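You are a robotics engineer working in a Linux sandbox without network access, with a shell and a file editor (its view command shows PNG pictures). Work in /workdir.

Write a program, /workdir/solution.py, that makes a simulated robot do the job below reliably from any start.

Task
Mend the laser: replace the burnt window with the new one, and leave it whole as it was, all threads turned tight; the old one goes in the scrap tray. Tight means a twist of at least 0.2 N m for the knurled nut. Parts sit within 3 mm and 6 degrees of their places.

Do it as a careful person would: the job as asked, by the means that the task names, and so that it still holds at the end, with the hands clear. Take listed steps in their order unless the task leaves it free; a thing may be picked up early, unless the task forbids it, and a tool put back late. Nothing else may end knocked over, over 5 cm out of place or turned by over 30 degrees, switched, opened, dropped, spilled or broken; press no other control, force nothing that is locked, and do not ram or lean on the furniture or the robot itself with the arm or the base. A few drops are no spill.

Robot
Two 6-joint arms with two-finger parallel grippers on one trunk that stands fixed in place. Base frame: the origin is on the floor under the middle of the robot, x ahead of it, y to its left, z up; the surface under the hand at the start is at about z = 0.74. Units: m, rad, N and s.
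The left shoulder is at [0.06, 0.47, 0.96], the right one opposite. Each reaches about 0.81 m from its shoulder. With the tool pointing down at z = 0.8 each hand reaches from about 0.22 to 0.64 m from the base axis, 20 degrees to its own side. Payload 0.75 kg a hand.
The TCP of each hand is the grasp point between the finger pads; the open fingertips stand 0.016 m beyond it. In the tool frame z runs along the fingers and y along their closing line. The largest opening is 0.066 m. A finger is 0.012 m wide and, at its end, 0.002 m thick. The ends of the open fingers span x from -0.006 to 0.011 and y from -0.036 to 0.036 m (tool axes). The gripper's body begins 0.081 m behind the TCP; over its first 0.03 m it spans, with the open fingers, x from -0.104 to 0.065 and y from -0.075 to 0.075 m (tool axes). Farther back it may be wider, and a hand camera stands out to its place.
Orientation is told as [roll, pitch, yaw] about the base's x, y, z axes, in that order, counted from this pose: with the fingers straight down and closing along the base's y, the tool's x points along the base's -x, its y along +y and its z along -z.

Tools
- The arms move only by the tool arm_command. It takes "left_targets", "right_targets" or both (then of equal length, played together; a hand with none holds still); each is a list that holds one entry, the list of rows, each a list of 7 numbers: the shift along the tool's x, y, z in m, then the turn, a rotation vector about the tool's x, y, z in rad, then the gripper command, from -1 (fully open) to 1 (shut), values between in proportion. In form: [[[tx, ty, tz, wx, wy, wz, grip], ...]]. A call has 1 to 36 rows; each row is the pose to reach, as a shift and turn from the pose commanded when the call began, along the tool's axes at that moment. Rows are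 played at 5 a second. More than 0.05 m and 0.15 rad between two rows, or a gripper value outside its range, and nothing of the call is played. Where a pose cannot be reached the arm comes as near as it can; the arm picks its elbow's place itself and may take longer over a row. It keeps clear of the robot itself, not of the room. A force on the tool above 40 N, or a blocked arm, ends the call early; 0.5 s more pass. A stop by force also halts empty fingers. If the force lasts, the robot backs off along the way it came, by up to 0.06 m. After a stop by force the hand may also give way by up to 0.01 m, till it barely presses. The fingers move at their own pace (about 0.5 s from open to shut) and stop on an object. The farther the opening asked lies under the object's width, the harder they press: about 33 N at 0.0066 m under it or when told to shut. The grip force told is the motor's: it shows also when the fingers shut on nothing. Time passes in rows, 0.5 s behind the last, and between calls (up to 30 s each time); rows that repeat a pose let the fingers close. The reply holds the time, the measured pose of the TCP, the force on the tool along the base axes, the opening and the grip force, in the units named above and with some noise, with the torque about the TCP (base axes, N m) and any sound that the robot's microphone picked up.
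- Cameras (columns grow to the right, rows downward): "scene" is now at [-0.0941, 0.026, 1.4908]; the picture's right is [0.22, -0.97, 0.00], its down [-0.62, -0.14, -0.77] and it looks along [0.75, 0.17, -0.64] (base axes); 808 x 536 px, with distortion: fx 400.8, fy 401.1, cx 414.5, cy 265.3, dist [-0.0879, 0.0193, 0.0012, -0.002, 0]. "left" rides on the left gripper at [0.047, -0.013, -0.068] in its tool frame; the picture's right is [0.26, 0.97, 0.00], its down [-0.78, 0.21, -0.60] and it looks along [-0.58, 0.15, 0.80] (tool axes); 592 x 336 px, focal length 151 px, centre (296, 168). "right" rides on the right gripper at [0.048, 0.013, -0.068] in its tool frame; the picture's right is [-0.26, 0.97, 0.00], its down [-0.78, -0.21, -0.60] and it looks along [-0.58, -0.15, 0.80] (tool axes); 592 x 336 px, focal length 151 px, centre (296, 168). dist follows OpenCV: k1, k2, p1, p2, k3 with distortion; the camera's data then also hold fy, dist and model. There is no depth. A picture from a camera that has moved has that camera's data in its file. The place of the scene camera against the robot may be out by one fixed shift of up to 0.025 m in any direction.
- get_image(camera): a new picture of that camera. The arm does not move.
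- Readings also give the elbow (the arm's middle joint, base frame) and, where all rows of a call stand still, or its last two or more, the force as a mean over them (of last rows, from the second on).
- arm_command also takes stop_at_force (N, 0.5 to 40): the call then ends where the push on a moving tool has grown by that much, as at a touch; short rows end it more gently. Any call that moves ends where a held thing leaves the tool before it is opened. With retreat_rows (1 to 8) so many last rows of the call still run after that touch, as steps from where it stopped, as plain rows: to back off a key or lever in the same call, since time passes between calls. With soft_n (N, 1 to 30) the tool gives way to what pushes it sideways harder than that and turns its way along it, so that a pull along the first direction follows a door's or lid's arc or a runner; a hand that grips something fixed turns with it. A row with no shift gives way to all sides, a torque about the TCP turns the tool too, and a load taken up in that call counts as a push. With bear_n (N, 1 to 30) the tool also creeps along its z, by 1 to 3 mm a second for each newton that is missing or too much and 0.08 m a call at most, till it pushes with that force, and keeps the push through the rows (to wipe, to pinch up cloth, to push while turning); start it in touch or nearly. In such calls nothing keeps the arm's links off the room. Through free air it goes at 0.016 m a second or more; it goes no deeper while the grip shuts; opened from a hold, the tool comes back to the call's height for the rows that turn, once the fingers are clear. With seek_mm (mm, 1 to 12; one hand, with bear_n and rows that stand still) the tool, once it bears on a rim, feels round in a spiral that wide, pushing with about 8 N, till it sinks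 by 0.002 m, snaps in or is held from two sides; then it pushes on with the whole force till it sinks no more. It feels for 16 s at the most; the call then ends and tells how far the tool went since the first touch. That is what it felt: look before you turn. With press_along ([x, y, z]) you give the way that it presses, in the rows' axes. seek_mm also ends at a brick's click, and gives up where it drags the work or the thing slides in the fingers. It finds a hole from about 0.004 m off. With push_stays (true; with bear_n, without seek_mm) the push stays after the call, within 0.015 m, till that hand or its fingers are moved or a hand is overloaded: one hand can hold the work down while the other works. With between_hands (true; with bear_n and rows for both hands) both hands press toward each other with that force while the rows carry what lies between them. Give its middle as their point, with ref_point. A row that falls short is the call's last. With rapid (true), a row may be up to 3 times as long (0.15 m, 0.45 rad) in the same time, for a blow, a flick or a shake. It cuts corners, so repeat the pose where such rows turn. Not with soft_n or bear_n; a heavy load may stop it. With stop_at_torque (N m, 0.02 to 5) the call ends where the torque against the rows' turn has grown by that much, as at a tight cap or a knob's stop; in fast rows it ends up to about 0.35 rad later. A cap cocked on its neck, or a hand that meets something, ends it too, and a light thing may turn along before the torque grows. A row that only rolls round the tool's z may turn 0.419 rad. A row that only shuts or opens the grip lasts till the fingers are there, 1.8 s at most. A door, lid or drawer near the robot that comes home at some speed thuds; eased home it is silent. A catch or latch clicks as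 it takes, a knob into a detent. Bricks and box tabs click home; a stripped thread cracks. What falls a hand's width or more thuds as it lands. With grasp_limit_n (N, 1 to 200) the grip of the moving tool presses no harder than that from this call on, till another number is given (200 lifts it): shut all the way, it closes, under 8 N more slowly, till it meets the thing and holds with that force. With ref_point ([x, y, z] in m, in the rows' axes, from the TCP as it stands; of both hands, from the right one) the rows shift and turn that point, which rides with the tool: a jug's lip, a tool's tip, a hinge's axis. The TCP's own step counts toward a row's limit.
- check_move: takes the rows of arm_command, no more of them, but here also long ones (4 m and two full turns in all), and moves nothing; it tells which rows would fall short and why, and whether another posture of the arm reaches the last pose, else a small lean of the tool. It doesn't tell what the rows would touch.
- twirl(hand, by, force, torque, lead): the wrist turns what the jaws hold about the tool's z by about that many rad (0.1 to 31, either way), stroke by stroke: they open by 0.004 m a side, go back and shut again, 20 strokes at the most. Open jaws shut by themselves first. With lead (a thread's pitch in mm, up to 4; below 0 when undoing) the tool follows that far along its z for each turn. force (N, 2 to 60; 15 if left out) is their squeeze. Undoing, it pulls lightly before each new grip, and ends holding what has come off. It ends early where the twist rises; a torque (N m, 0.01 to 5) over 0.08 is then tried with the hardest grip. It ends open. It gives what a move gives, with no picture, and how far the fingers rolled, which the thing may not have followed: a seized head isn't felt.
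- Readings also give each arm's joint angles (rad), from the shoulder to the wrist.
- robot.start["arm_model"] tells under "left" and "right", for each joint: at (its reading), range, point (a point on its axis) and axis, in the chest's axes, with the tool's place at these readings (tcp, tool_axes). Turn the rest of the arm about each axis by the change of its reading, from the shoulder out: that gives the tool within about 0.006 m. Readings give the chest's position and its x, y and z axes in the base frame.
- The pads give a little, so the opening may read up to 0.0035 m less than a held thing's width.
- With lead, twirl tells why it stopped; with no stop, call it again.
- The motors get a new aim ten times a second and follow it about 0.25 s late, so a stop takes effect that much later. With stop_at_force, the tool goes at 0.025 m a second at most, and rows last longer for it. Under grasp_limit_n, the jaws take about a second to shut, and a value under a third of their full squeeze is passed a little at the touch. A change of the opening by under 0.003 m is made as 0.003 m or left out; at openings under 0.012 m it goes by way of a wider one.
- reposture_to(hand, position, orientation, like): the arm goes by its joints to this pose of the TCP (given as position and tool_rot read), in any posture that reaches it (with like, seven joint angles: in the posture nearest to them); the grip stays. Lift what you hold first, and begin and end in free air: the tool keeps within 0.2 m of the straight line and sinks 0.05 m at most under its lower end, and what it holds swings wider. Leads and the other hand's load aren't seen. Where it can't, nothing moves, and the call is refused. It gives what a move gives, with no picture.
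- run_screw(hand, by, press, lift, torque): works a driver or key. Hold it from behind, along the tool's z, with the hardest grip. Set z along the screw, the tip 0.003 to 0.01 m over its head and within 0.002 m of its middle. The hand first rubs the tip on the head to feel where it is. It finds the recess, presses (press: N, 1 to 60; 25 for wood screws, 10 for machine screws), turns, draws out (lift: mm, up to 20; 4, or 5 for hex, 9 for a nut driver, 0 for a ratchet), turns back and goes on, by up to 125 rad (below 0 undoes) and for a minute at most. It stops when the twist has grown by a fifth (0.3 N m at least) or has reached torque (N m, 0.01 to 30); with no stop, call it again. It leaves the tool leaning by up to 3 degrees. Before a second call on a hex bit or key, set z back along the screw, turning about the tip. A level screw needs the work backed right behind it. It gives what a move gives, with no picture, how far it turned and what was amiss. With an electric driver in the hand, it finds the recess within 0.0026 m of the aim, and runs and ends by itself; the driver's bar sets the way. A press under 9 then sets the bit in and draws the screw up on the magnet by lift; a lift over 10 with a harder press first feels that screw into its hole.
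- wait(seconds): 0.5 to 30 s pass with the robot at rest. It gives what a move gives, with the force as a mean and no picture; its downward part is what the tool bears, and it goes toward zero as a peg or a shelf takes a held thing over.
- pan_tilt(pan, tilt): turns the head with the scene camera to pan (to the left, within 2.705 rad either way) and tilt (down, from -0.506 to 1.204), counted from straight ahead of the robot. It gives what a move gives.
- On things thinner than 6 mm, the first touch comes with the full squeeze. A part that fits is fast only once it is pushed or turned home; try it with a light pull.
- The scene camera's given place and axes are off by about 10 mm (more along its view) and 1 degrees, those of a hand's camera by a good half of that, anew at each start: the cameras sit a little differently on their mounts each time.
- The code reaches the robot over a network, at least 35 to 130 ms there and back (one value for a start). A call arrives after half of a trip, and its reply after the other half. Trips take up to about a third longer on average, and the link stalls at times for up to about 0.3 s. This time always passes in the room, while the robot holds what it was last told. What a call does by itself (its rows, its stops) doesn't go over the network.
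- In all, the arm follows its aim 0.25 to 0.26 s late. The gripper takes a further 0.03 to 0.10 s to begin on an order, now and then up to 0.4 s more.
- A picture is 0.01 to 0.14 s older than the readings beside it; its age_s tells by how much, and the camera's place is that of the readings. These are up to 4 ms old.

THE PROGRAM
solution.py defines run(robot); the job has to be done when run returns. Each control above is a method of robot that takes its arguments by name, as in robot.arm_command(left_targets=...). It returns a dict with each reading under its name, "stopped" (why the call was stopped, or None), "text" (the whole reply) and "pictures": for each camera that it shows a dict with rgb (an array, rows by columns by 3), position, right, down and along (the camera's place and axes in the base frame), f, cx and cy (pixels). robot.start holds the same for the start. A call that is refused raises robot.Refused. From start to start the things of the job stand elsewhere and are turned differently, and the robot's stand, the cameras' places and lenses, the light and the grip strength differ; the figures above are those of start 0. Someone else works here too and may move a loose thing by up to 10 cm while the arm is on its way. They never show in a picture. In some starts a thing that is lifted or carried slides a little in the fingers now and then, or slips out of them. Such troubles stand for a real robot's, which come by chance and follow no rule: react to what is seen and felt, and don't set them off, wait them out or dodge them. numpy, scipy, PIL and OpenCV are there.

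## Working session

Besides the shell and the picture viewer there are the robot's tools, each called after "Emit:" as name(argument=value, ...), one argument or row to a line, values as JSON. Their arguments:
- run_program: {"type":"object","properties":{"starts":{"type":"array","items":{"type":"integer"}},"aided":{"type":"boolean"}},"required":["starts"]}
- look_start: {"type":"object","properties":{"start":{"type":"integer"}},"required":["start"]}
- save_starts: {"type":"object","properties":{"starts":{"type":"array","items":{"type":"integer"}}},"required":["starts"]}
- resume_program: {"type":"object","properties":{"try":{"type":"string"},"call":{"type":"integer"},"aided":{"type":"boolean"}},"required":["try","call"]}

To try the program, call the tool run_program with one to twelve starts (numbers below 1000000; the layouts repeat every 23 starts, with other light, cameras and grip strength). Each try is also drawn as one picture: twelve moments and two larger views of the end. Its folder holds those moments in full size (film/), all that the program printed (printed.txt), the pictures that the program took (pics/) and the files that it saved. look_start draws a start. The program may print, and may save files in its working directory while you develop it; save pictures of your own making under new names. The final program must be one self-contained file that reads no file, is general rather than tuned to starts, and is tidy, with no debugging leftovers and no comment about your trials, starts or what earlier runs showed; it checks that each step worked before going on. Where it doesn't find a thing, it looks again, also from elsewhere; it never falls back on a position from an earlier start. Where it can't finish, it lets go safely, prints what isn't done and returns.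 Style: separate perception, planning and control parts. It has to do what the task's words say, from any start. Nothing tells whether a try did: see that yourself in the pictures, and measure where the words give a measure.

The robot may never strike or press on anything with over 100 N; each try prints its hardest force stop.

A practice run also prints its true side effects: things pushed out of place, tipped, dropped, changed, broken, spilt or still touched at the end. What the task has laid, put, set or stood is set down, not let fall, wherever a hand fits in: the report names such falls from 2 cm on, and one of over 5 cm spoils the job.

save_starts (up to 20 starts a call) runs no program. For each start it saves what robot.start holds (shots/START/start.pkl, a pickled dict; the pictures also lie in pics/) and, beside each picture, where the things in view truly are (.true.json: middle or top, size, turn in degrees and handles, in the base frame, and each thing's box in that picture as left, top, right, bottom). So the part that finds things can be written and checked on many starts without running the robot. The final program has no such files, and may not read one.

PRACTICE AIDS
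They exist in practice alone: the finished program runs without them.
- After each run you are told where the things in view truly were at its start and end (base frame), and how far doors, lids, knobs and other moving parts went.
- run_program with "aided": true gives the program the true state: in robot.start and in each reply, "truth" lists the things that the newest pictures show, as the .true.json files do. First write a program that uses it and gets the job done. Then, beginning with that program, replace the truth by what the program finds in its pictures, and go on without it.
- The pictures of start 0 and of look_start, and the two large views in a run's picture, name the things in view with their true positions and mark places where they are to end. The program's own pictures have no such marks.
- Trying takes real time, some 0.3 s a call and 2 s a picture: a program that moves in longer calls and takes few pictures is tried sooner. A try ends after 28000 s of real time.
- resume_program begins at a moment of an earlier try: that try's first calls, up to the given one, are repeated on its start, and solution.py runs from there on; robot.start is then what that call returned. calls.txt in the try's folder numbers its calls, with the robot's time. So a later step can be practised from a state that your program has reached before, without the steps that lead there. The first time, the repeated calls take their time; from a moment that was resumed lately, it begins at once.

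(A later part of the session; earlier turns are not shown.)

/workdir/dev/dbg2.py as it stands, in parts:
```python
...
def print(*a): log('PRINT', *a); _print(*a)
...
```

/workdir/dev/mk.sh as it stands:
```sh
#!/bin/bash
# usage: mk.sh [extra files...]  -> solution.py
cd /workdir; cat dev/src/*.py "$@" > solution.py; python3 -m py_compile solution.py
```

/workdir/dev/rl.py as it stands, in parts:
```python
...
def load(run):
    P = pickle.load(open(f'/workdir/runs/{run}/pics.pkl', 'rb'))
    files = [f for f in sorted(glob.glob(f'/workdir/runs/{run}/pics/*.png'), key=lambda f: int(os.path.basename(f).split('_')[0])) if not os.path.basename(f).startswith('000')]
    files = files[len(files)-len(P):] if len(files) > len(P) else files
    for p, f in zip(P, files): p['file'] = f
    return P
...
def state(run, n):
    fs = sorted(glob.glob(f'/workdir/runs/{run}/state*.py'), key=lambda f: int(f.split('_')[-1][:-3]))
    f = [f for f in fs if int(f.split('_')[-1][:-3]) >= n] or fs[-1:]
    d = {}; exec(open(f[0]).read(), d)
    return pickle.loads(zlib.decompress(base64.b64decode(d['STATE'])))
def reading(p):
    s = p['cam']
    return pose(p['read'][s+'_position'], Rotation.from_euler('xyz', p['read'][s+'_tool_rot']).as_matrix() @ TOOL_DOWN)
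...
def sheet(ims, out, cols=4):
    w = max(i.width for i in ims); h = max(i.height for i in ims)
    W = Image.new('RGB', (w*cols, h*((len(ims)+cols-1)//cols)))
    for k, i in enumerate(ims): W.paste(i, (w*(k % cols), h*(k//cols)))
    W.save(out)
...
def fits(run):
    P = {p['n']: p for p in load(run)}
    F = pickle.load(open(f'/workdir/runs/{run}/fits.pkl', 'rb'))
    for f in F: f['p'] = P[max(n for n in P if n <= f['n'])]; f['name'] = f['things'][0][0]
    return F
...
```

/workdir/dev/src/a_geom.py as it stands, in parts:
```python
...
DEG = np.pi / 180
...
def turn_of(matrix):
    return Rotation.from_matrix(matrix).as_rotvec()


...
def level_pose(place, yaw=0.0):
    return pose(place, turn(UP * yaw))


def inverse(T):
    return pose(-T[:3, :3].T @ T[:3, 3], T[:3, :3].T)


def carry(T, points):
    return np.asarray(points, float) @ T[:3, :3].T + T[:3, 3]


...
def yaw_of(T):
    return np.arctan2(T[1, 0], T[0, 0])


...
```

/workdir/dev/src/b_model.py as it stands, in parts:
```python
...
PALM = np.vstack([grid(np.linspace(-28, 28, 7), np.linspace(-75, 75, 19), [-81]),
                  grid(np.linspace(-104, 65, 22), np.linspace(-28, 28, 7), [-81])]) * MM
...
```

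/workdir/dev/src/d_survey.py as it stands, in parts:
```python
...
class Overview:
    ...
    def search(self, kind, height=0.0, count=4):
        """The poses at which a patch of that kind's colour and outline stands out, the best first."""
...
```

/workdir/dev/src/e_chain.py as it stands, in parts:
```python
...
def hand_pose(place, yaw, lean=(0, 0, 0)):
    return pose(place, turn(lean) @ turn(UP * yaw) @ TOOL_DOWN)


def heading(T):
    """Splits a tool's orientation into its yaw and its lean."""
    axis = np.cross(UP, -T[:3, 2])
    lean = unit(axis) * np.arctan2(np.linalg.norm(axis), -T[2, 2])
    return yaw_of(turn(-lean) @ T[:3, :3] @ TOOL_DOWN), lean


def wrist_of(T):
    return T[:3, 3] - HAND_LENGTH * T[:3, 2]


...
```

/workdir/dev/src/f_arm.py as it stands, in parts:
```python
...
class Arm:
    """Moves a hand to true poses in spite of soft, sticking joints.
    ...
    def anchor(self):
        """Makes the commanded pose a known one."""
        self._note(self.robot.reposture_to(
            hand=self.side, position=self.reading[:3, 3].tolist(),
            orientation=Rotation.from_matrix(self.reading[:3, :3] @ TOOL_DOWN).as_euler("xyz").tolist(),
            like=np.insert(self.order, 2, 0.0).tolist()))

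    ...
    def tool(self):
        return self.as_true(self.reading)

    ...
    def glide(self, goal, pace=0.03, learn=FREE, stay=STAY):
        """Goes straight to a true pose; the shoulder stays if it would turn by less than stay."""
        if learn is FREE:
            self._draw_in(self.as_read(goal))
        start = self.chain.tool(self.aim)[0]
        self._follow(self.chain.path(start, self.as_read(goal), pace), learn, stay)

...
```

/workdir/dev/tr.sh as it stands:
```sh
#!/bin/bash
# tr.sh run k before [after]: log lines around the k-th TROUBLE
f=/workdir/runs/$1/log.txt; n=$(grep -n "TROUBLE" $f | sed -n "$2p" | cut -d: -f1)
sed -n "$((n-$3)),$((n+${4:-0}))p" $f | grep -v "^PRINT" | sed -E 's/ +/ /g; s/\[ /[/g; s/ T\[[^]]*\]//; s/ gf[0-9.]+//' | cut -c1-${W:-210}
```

View /tmp/a.png

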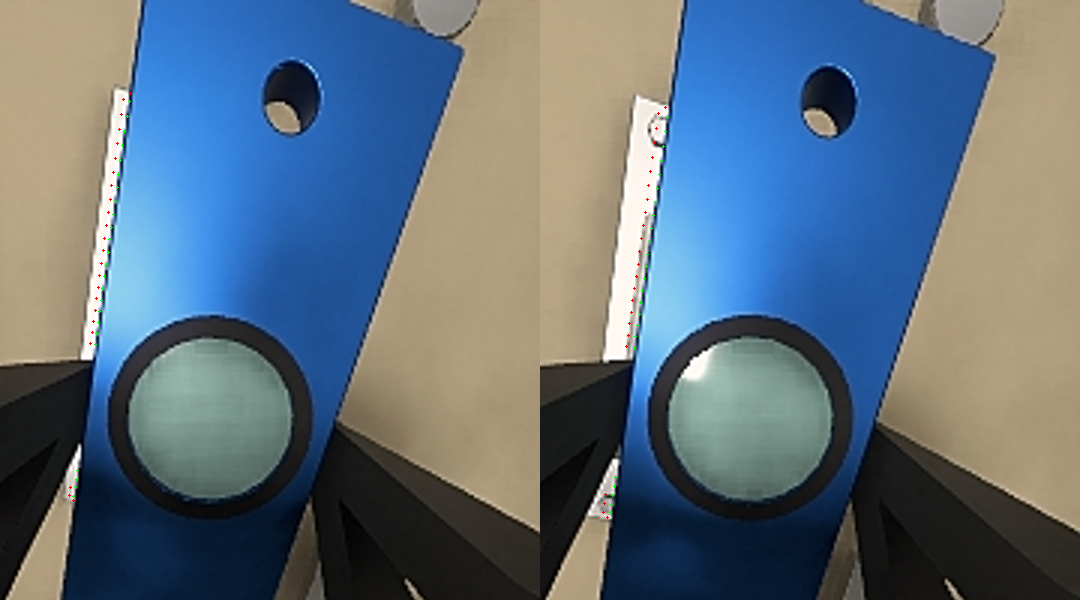

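```bash
cd /workdir; cat > /tmp/t1.py <<'E'
exec(open('/workdir/dev/rl.py').read())
P=load('042_start232')
ps=[p for p in P if 425<p['n']<470]
print([(p['n'],p['cam']) for p in ps])
print([(t['name'],t['centre']) for t in ps[1]['truth'] if 'centre' in t])
sheet([Image.open(p['file']).resize((592,336)) for p in (ps[1],[p for p in ps if p['cam']=='scene'][0])],'/tmp/a.png',2)
E
python3 /tmp/t1.py;  W=150 dev/tr.sh 042_start232 1 16 0 | head -9
```

```text
[(432, 'left'), (434, 'left'), (451, 'scene'), (452, 'scene'), (456, 'left'), (458, 'left'), (463, 'left'), (468, 'left')]
[('new window', [0.443, 0.009, 0.826]), ('air jet block', [0.34, 0.233, 0.747]), ('copper nozzle', [0.398, 0.432, 0.758]), ('knurled nut', [0.436, 0.152, 0.753]), ('knurled nut', [0.434, -0.137, 0.753]), ('burnt window', [0.448, 0.281, 0.75]), ('scrap tray', [0.448, 0.28, 0.755]), ('clean pad', [0.319, -0.114, 0.742])]
 settle True 0 [-0.1 1.2 -1.7] [0.2 0.3 0. ] st 0.317
#434 image left
 fit 0.89 96 [-0.3 0.2 -0.4] [-0.3 -1.6 0.7]
 found [337. 227.5 742. ] [0.1 0.2 -0.5] [('air ', [340.0, 233.0, 747.0], -88.0, 0)]
#435 t858 arm l 12r [-3.8 0.4 28.7] g-0.92 p[333.3 236.7 757.7] r[-6.4 11.2 91.1] F[-5.9 2.9 9.8] w66.1 
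#436 t859 arm l 1r [-1.9 3.4 1.5] g-0.92 p[332.8 236.5 758.8] r[-8. 11.9 90.9] F[-2. 3.4 18.3] w66.1 
#437 t860 arm l 4r [1.3 -3.1 -0.3] g-0.92 p[333.5 236.7 758.1] r[-6.7 11.2 91.1] F[-10.7 5.9 10.3] w66.1 
#438 t861 arm l 1r [-1.4 2.4 1.5] g-0.92 p[332.8 236.6 758.8] r[-8.4 12. 90.8] F[-3.1 4.5 20.8] w66.1 
#439 t862 arm l 4r [1.6 -3.2 -0.1] g-0.92 p[333.4 236.7 758.1] r[-6.8 11.4 91.4] F[-11.6 7.1 10.9] w66.1 
```

View /tmp/a.png

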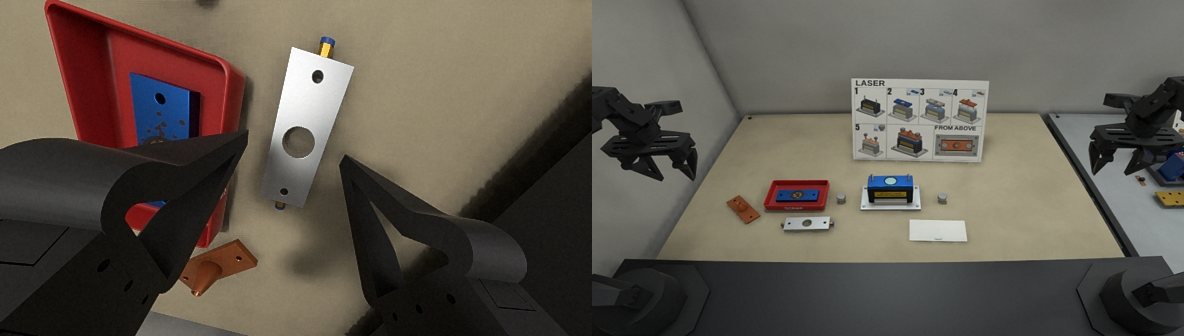

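```bash
cd /workdir; cat > /tmp/t1.py <<'E'
exec(open('/workdir/dev/rl.py').read())
P=load('042_start249')
k=[i for i,p in enumerate(P) if any(t['name']=='new window' and t['centre'][0]<0.25 for t in p['truth'])][0]
ps=P[k-1:k+9]
print([(p['n'],p['cam']) for p in ps])
sheet([Image.open(p['file']).resize((592,336)) for p in (ps[1],ps[3],ps[4],ps[7])],'/tmp/a.png',2)
E
python3 /tmp/t1.py;  W=150 dev/tr.sh 042_start249 1 9 0
```

```text
[(398, 'left'), (400, 'left'), (414, 'scene'), (415, 'scene'), (417, 'left'), (419, 'left'), (429, 'left'), (432, 'right'), (434, 'right'), (444, 'right')]
#396 t741 arm l 9r [-8.4 -35.3 -14.1] g-0.92 p[288.4 -2.4 920.9] r[0.9 16.1 -61.8] F[-9.7 20.7 -3.7] w63.4 
#397 t743 arm l 10r [-22.4 0.6 80.1] g-0.92 p[288.4 -2.3 831.3] r[0.9 17.1 -61.9] F[4.9 -9.1 -0.3] w63.4 
#398 image left
 fit 0.95 115 [-0.3 -0.2 1. ] [2.6 -1.3 4.2]
 found [300.1 -11.5 744.2] [-0.2 -0.2 32. ] [('new ', [292.0, -16.0, 746.0], -58.0, 0), ('burn', [450.0, 279.0, 750.0], -90.0, 0)]
#399 t747 arm l 11r [-13.7 2.3 38.9] g-0.92 p[291. -1. 791.3] r[1. 16.3 -60.6] F[-8.7 13.9 0. ] w63.4 
 settle True 0 [1. -1.2 1.9] [-0. -0.2 -0.2] st 0.581
#400 image left
 fit 0.01 114 [0.1 0.4 0.4] [3.7 -0.4 0.2]
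!! TROUBLE in _find: the new window is not where it was
```

View /tmp/a.png

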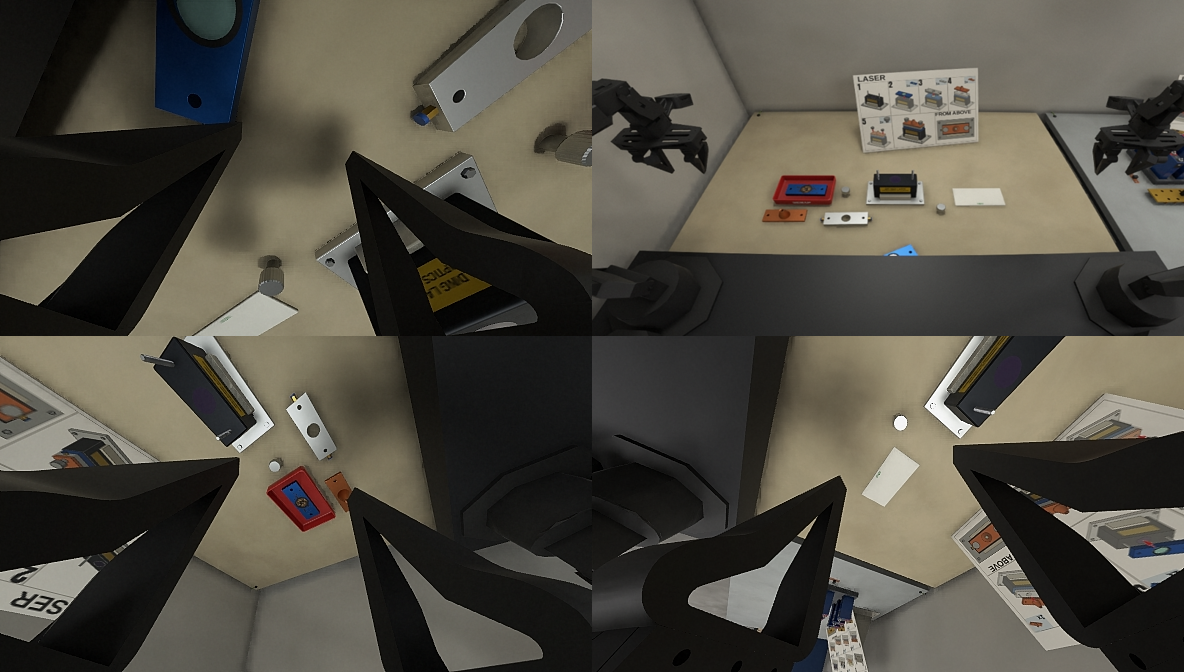

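```bash
cd /workdir; cat > dev/x3.py <<'E'
import re
def run(robot):
    out=open('log.txt','w')
    arm=Arm(robot,'left'); arm.anchor()
    first=True
    for y in (0.0,0.25):
      for yaw,lean in ((90,(-0.25,0,0)),(90,(-0.25,0.15,0)),(90,(0,0,0)),(-90,(-0.25,0,0)),(-90,(-0.25,0.15,0)),(0,(0,0,0)),(0,(0,0.3,0)),(0,(0,0.6,0)),(0,(0,0.9,0)),(180,(0,0,0)),(180,(0,0.3,0)),(180,(0,0.6,0)),(45,(0,0,0)),(135,(0,0,0)),(60,(-0.4,0.3,0))):
        goal=hand_pose((0.33,y,0.9),yaw*DEG,lean)
        arm.glide(goal)
        back=inverse(arm.chain.tool(arm.order)[0])
        xs=np.arange(0.33,0.12,-0.006)[:35]
        Ts=[hand_pose((x,y,0.762),yaw*DEG,lean) for x in xs]
        rows=[[float(v) for v in (*(back@T)[:3,3],*turn_of((back@T)[:3,:3]),-1)] for T in Ts]
        r=robot.check_move(left_targets=[rows])
        if first: out.write(r['text']+'\n'); first=False
        m=re.search(r'rows? (\d+)',r['text'])
        k=int(m.group(1))-1 if m else None
        if k is None: out.write(f'{y} {yaw} {lean} all ok {r["text"][:100]}\n'); continue
        T=Ts[k]; p=carry(T,PALM); i=p[:,0].argmin()
        out.write(f'{y} {yaw} {lean} x={xs[k]:.3f} palm {p[i].round(3)} wrist {wrist_of(T).round(3)} {r["text"][:150]}\n'); out.flush()
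E
dev/mk.sh dev/x3.py
```

```text
(no output)
```

Emit:
run_program(
  starts=[0],
)

```text
start 0: the program crashed; ended at 55 s after 28 calls; force stops 0; side effects: none; picture: runs/043_start0/film.png
truly, at the start (base frame, m): new window middle [0.55, -0.143, 0.746], turned 44.0 degrees; air jet block middle [0.443, 0.01, 0.84], turned -90.0 degrees; copper nozzle middle [0.443, 0.01, 0.865], turned -90.0 degrees; knurled nut middle [0.443, 0.058, 0.868], turned -90.0 degrees; knurled nut middle [0.443, -0.038, 0.868], turned -90.0 degrees; burnt window middle [0.443, 0.01, 0.826], turned -90.0 degrees; scrap tray top [0.448, 0.28, 0.744], turned -90.0 degrees; clean pad middle [0.428, -0.24, 0.742], turned -90.0 degrees; scrap tray middle [0.448, 0.28, 0.755], turned -90.0 degrees
truly, at the end (base frame, m): new window middle [0.55, -0.143, 0.746], turned 44.0 degrees; air jet block middle [0.443, 0.01, 0.84], turned -90.0 degrees; copper nozzle middle [0.443, 0.01, 0.865], turned -90.0 degrees; knurled nut middle [0.443, 0.058, 0.868], turned -90.0 degrees; knurled nut middle [0.443, -0.038, 0.868], turned -90.0 degrees; burnt window middle [0.443, 0.01, 0.826], turned -90.0 degrees; scrap tray top [0.448, 0.28, 0.744], turned -90.0 degrees; clean pad middle [0.428, -0.24, 0.742], turned -90.0 degrees; scrap tray middle [0.448, 0.28, 0.755], turned -90.0 degrees; leaflet middle [0.751, 0.091, 0.873], turned -86.0 degrees
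Traceback (most recent call last):
  File "solution.py", line 1862, in run
    arm.glide(goal)
    ~~~~~~~~~^^^^^^
  File "solution.py", line 1172, in glide
    self._follow(self.chain.path(start, self.as_read(goal), pace), learn, stay)
    ~~~~~~~~~~~~^^^^^^^^^^^^^^^^^^^^^^^^^^^^^^^^^^^^^^^^^^^^^^^^^^^^^^^^^^^^^^^
  File "solution.py", line 1135, in _follow
    self._play(orders, [self.grip] * len(orders))
    ~~~~~~~~~~^^^^^^^^^^^^^^^^^^^^^^^^^^^^^^^^^^^
  File "solution.py", line 1113, in _play
    raise Trouble(f"the {self.side} arm did not get through")
<run_path>.Trouble: the left arm did not get through
```

```bash
cd /workdir; cut -c1-260 runs/043_start0/log.txt
```

```text
left hand would fall short: row 15, 16, 17, 18, 19, 20, 21, 22, 23, 24, 25, 26, 27, 28, 29, 30, 31, 32, 33, 34, 35 (row 15: the arm would meet the robot's body; short by 0.008 m and 0.0 rad; no clear posture reaches the last pose from here)
0.0 90 (-0.25, 0, 0) x=0.246 palm [0.171 0.011 0.843] wrist [0.246 0.049 0.955] left hand would fall short: row 15, 16, 17, 18, 19, 20, 21, 22, 23, 24, 25, 26, 27, 28, 29, 30, 31, 32, 33, 34, 35 (row 15: the arm would meet the rob
0.0 90 (-0.25, 0.15, 0) x=0.222 palm [0.159 0.048 0.844] wrist [0.252 0.049 0.953] left hand would fall short: row 19, 20, 21, 22, 23, 24, 25, 26, 27, 28, 29, 30, 31, 32, 33, 34, 35 (row 19: the arm would meet the robot's body; short
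0.0 90 (0, 0, 0) x=0.246 palm [0.171 0.028 0.843] wrist [0.246 0.    0.962] left hand would fall short: row 15, 16, 17, 18, 19, 20, 21, 22, 23, 24, 25, 26, 27, 28, 29, 30, 31, 32, 33, 34, 35 (row 15: the arm would meet the rob
0.0 -90 (-0.25, 0, 0) x=0.246 palm [0.171 0.029 0.838] wrist [0.246 0.049 0.955] left hand would fall short: row 15, 16, 17, 18, 19, 20, 21, 22, 23, 24, 25, 26, 27, 28, 29, 30, 31, 32, 33, 34, 35 (row 15: the arm would meet the rob
0.0 -90 (-0.25, 0.15, 0) x=0.222 palm [0.159 0.048 0.844] wrist [0.252 0.049 0.953] left hand would fall short: row 19, 20, 21, 22, 23, 24, 25, 26, 27, 28, 29, 30, 31, 32, 33, 34, 35 (row 19: the arm would meet the robot's body; short
0.0 0 (0, 0, 0) x=0.228 palm [ 0.163 -0.028  0.843] wrist [0.228 0.    0.962] left hand would fall short: row 18, 19, 20, 21, 22, 23, 24, 25, 26, 27, 28, 29, 30, 31, 32, 33, 34, 35 (row 18: the arm would meet the robot's body; s
0.0 0 (0, 0.3, 0) x=0.186 palm [ 0.148 -0.028  0.859] wrist [0.245 0.    0.953] left hand would fall short: row 25, 26, 27, 28, 29, 30, 31, 32, 33, 34, 35 (row 25: the arm would meet the robot's body; short by 0.004 m and 0.0 rad;
0.0 0 (0, 0.6, 0) x=0.330 palm [ 0.322 -0.028  0.866] wrist [0.443 0.    0.927] left hand would fall short: row 1, 2, 3, 4, 26, 27, 28, 29, 30, 31, 32, 33, 34, 35 (row 1: joint 2 at its end (1 is at the shoulder); short by 0.037 m
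0.0 0 (0, 0.9, 0) x=0.330 palm [ 0.353 -0.028  0.863] wrist [0.486 0.    0.886] left hand would fall short: row 1, 2, 3, 4, 5, 6, 7, 8, 9, 10, 11, 12, 13, 14, 26, 27, 28, 29, 30, 31, 32, 33, 34, 35 (row 1: joint 2 at its end (1 is
```

```bash
cd /workdir
cat > /tmp/t1.py <<'E'
exec(open('/workdir/dev/rl.py').read())
np.set_printoptions(precision=0)
for run in ['041_start132','041_start118','041_start123','042_start230','042_start232','042_start249','042_start250','042_start246']:
    s=state(run,0); L=s['laser']; F=fits(run)
    tr0=[t for t in F[0]['p']['truth'] if t['name']=='copper nozzle'][0]['centre']
    Lt=level_pose((*tr0[:2],0.74)); M=Lt@inverse(L)
    print(run,'frame',(L[:2,3]-tr0[:2])*1000,round(yaw_of(L)/DEG,1))
    seen=set(); out=[]
    for f in F:
        p=f['p']
        if p['cam']=='scene' or f['name'] not in('WINDOW','BLOCK','NOZZLE','NUT') or f['score']<0.6 or f['doubt'][3]<0.0025: continue
        P=f['motion']@f['things'][0][1]
        if P[2,3]>0.75: continue
        c=[t for t in p['truth'] if 'centre' in t and 'tray' not in t['name'] and 'pad' not in t['name']]
        t=min(c,key=lambda t:np.linalg.norm(np.array(t['centre'][:2])-P[:2,3]))
        R=reading(p); key=(p['cam'],round(heading(R)[0]/0.3),*np.round(P[:2,3]/0.04))
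        if key in seen: continue
        seen.add(key)
        e=np.r_[P[:2,3]-L[:2,3]+tr0[:2]-t['centre'][:2],P[2,3]-t['foot_top_z'][0]]*1000
        out.append(f"{p['cam'][0]}{heading(R)[0]/DEG:.0f}@{P[0,3]*1000:.0f},{P[1,3]*1000:.0f}:{e[0]:.0f},{e[1]:.0f},{e[2]:.0f}")
    print('   ',' '.join(out))
E
python3 /tmp/t1.py
```

```text
041_start132 frame [4. 8.] 1.7
    r-66@327,-57:2,-2,-1 r179@305,13:3,-3,-2 l87@416,158:-3,0,-1 r-91@425,-129:0,-0,-1 l88@327,146:2,-1,-0 l90@458,281:3,-6,2 l178@304,27:2,10,-5 l-180@306,27:4,10,-5
041_start118 frame [4. 8.] -0.3
    r-170@499,-96:-1,2,-2 r-87@296,-29:1,-2,-1 l91@397,437:-4,-9,-2 r-88@346,-149:-2,-2,-2 l91@348,308:-1,-10,1 l92@347,138:-1,-2,-0 l41@361,-15:1,-1,0
041_start123 frame [-0. -3.] -0.2
    r162@517,-42:1,-3,-4 r-89@296,-28:5,-3,-1 l90@446,249:-0,1,1 l90@338,308:-2,1,2 l89@347,148:-2,-1,0 l88@446,382:-3,2,2 l89@290,-27:-1,-2,-1 l45@306,421:-1,5,1
042_start230 frame [-1. -1.] 0.8
    r46@548,-141:-1,3,-2 r-89@295,-29:1,-1,-0 l90@385,139:-1,0,-0 r-90@376,-119:1,-1,-3 l90@339,308:2,2,0 l90@316,137:1,-0,-1 l91@452,282:1,2,0 l90@293,-28:-1,-0,-1 l90@385,140:-1,1,-3
042_start232 frame [ 2. -2.] 0.2
    r58@323,-175:-0,-0,-2 r-90@297,52:-1,-0,0 l93@436,150:-2,-0,-1 r-90@436,-140:0,-1,-2 l48@395,432:-5,1,4 l93@337,230:-4,-2,1 l91@444,278:-5,-1,2 l91@296,51:-1,-1,1 l95@337,231:-5,-1,1 r-90@436,-140:0,-2,-4
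042_start249 frame [5. 4.] -0.2
    l88@445,160:-3,-2,-1 r-93@375,-118:-1,-3,-2 l88@347,319:-7,-6,2 l87@337,147:-3,-3,-0 l86@450,277:-5,-5,0 l-62@300,-12:3,1,4
042_start250 frame [-0. -0.] 0.5
    l44@295,49:-1,2,-1 l88@347,439:2,1,-1 l90@338,329:2,1,-0 l90@336,159:1,1,-1 l90@454,382:2,1,-0 l41@311,-14:-1,-1,-0 l38@276,-78:-1,-0,1 l89@292,49:-4,2,-3
042_start246 frame [ -3. -15.] 0.4
    r-42@298,-233:-4,-2,-1 r-95@296,-28:-2,-2,-3 l89@437,139:-0,3,-0 r-94@356,-139:-0,-2,-1 l89@340,308:0,15,1 l89@339,136:1,5,0 l89@448,280:1,12,1 l88@294,-29:-4,-2,-2 l91@341,296:1,2,1 l90@340,309:1,0,2 r-95@356,-140:0,-2,-2 r-94@355,-140:-1,-3,-2
```

```bash
cd /workdir; grep -E "^== |  sight|found.*copp" runs/042_start246/log.txt | awk '/sight/{l=$0; next} {if(l)print l; l=""; print}' | cut -c1-150 | sed 's/ \+/ /g'
```

```text
 sight True twist [0.6 4.6 0. ] offset [ 2.1 27.5 0.6]
== STEP lay the new window ready t=116 real=86
== STEP take off the left nut t=173 real=123
 sight True twist [0.3 4.7 1.1] offset [-0.5 -3.1 1.7]
== STEP take off the right nut t=325 real=228
 sight True twist [ 2.4 -0.2 4.6] offset [ -5.2 -11.1 0.5]
== STEP take off the nozzle t=507 real=339
 sight True twist [0.3 4.7 0.8] offset [ 1.4 -4.9 2. ]
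 found [340.1 308.1 740.5] [2.4 0.7 0.2] [('copp', [343.0, 308.0, 758.0], -89.0, 0)]
== STEP take off the air jet block t=578 real=388
 sight True twist [0.3 4.8 0.7] offset [ 1.5 -5.2 2.7]
== STEP put the burnt window into the scrap tray t=640 real=424
 sight True twist [0.2 4.8 0.8] offset [ 1.4 -5.3 2. ]
== STEP put on the new window t=705 real=469
 sight True twist [0.2 4.8 0.6] offset [ 1.5 -4.2 2.3]
== STEP put on the air jet block t=772 real=517
 sight True twist [0.5 4.4 0.2] offset [ 0.4 -4.8 1.6]
== STEP put on the nozzle t=834 real=556
 found [340.9 295.5 741.3] [ 0.2 0.3 -1.5] [('copp', [343.0, 308.0, 758.0], -89.0, 0)]
 found [340.8 294.2 741.5] [-0.3 -0.9 -1.8] [('copp', [343.0, 308.0, 758.0], -89.0, 0)]
 found [339.7 308.5 741.6] [-0.8 0.8 0.3] [('copp', [342.0, 323.0, 758.0], -87.0, 0)]
 found [338.9 324.5 741.7] [ 0.1 -0.2 2. ] [('copp', [342.0, 323.0, 758.0], -87.0, 0)]
 found [337.6 323.5 740.4] [2.9 0.7 1.4] [('copp', [342.0, 323.0, 758.0], -87.0, 0)]
 sight True twist [0.1 4.3 0.2] offset [ 0. -2.2 -0.7]
== STEP screw the left nut tight t=935 real=622
 sight True twist [0.6 5.1 0.9] offset [ 1.2 -3.8 1.7]
== STEP screw the right nut tight t=1105 real=730
 sight True twist [2.1 0.1 4.5] offset [ -4.1 -10.6 0.9]
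== STEP leave the burnt window in the scrap tray t=1296 real=845
== END real=862
```

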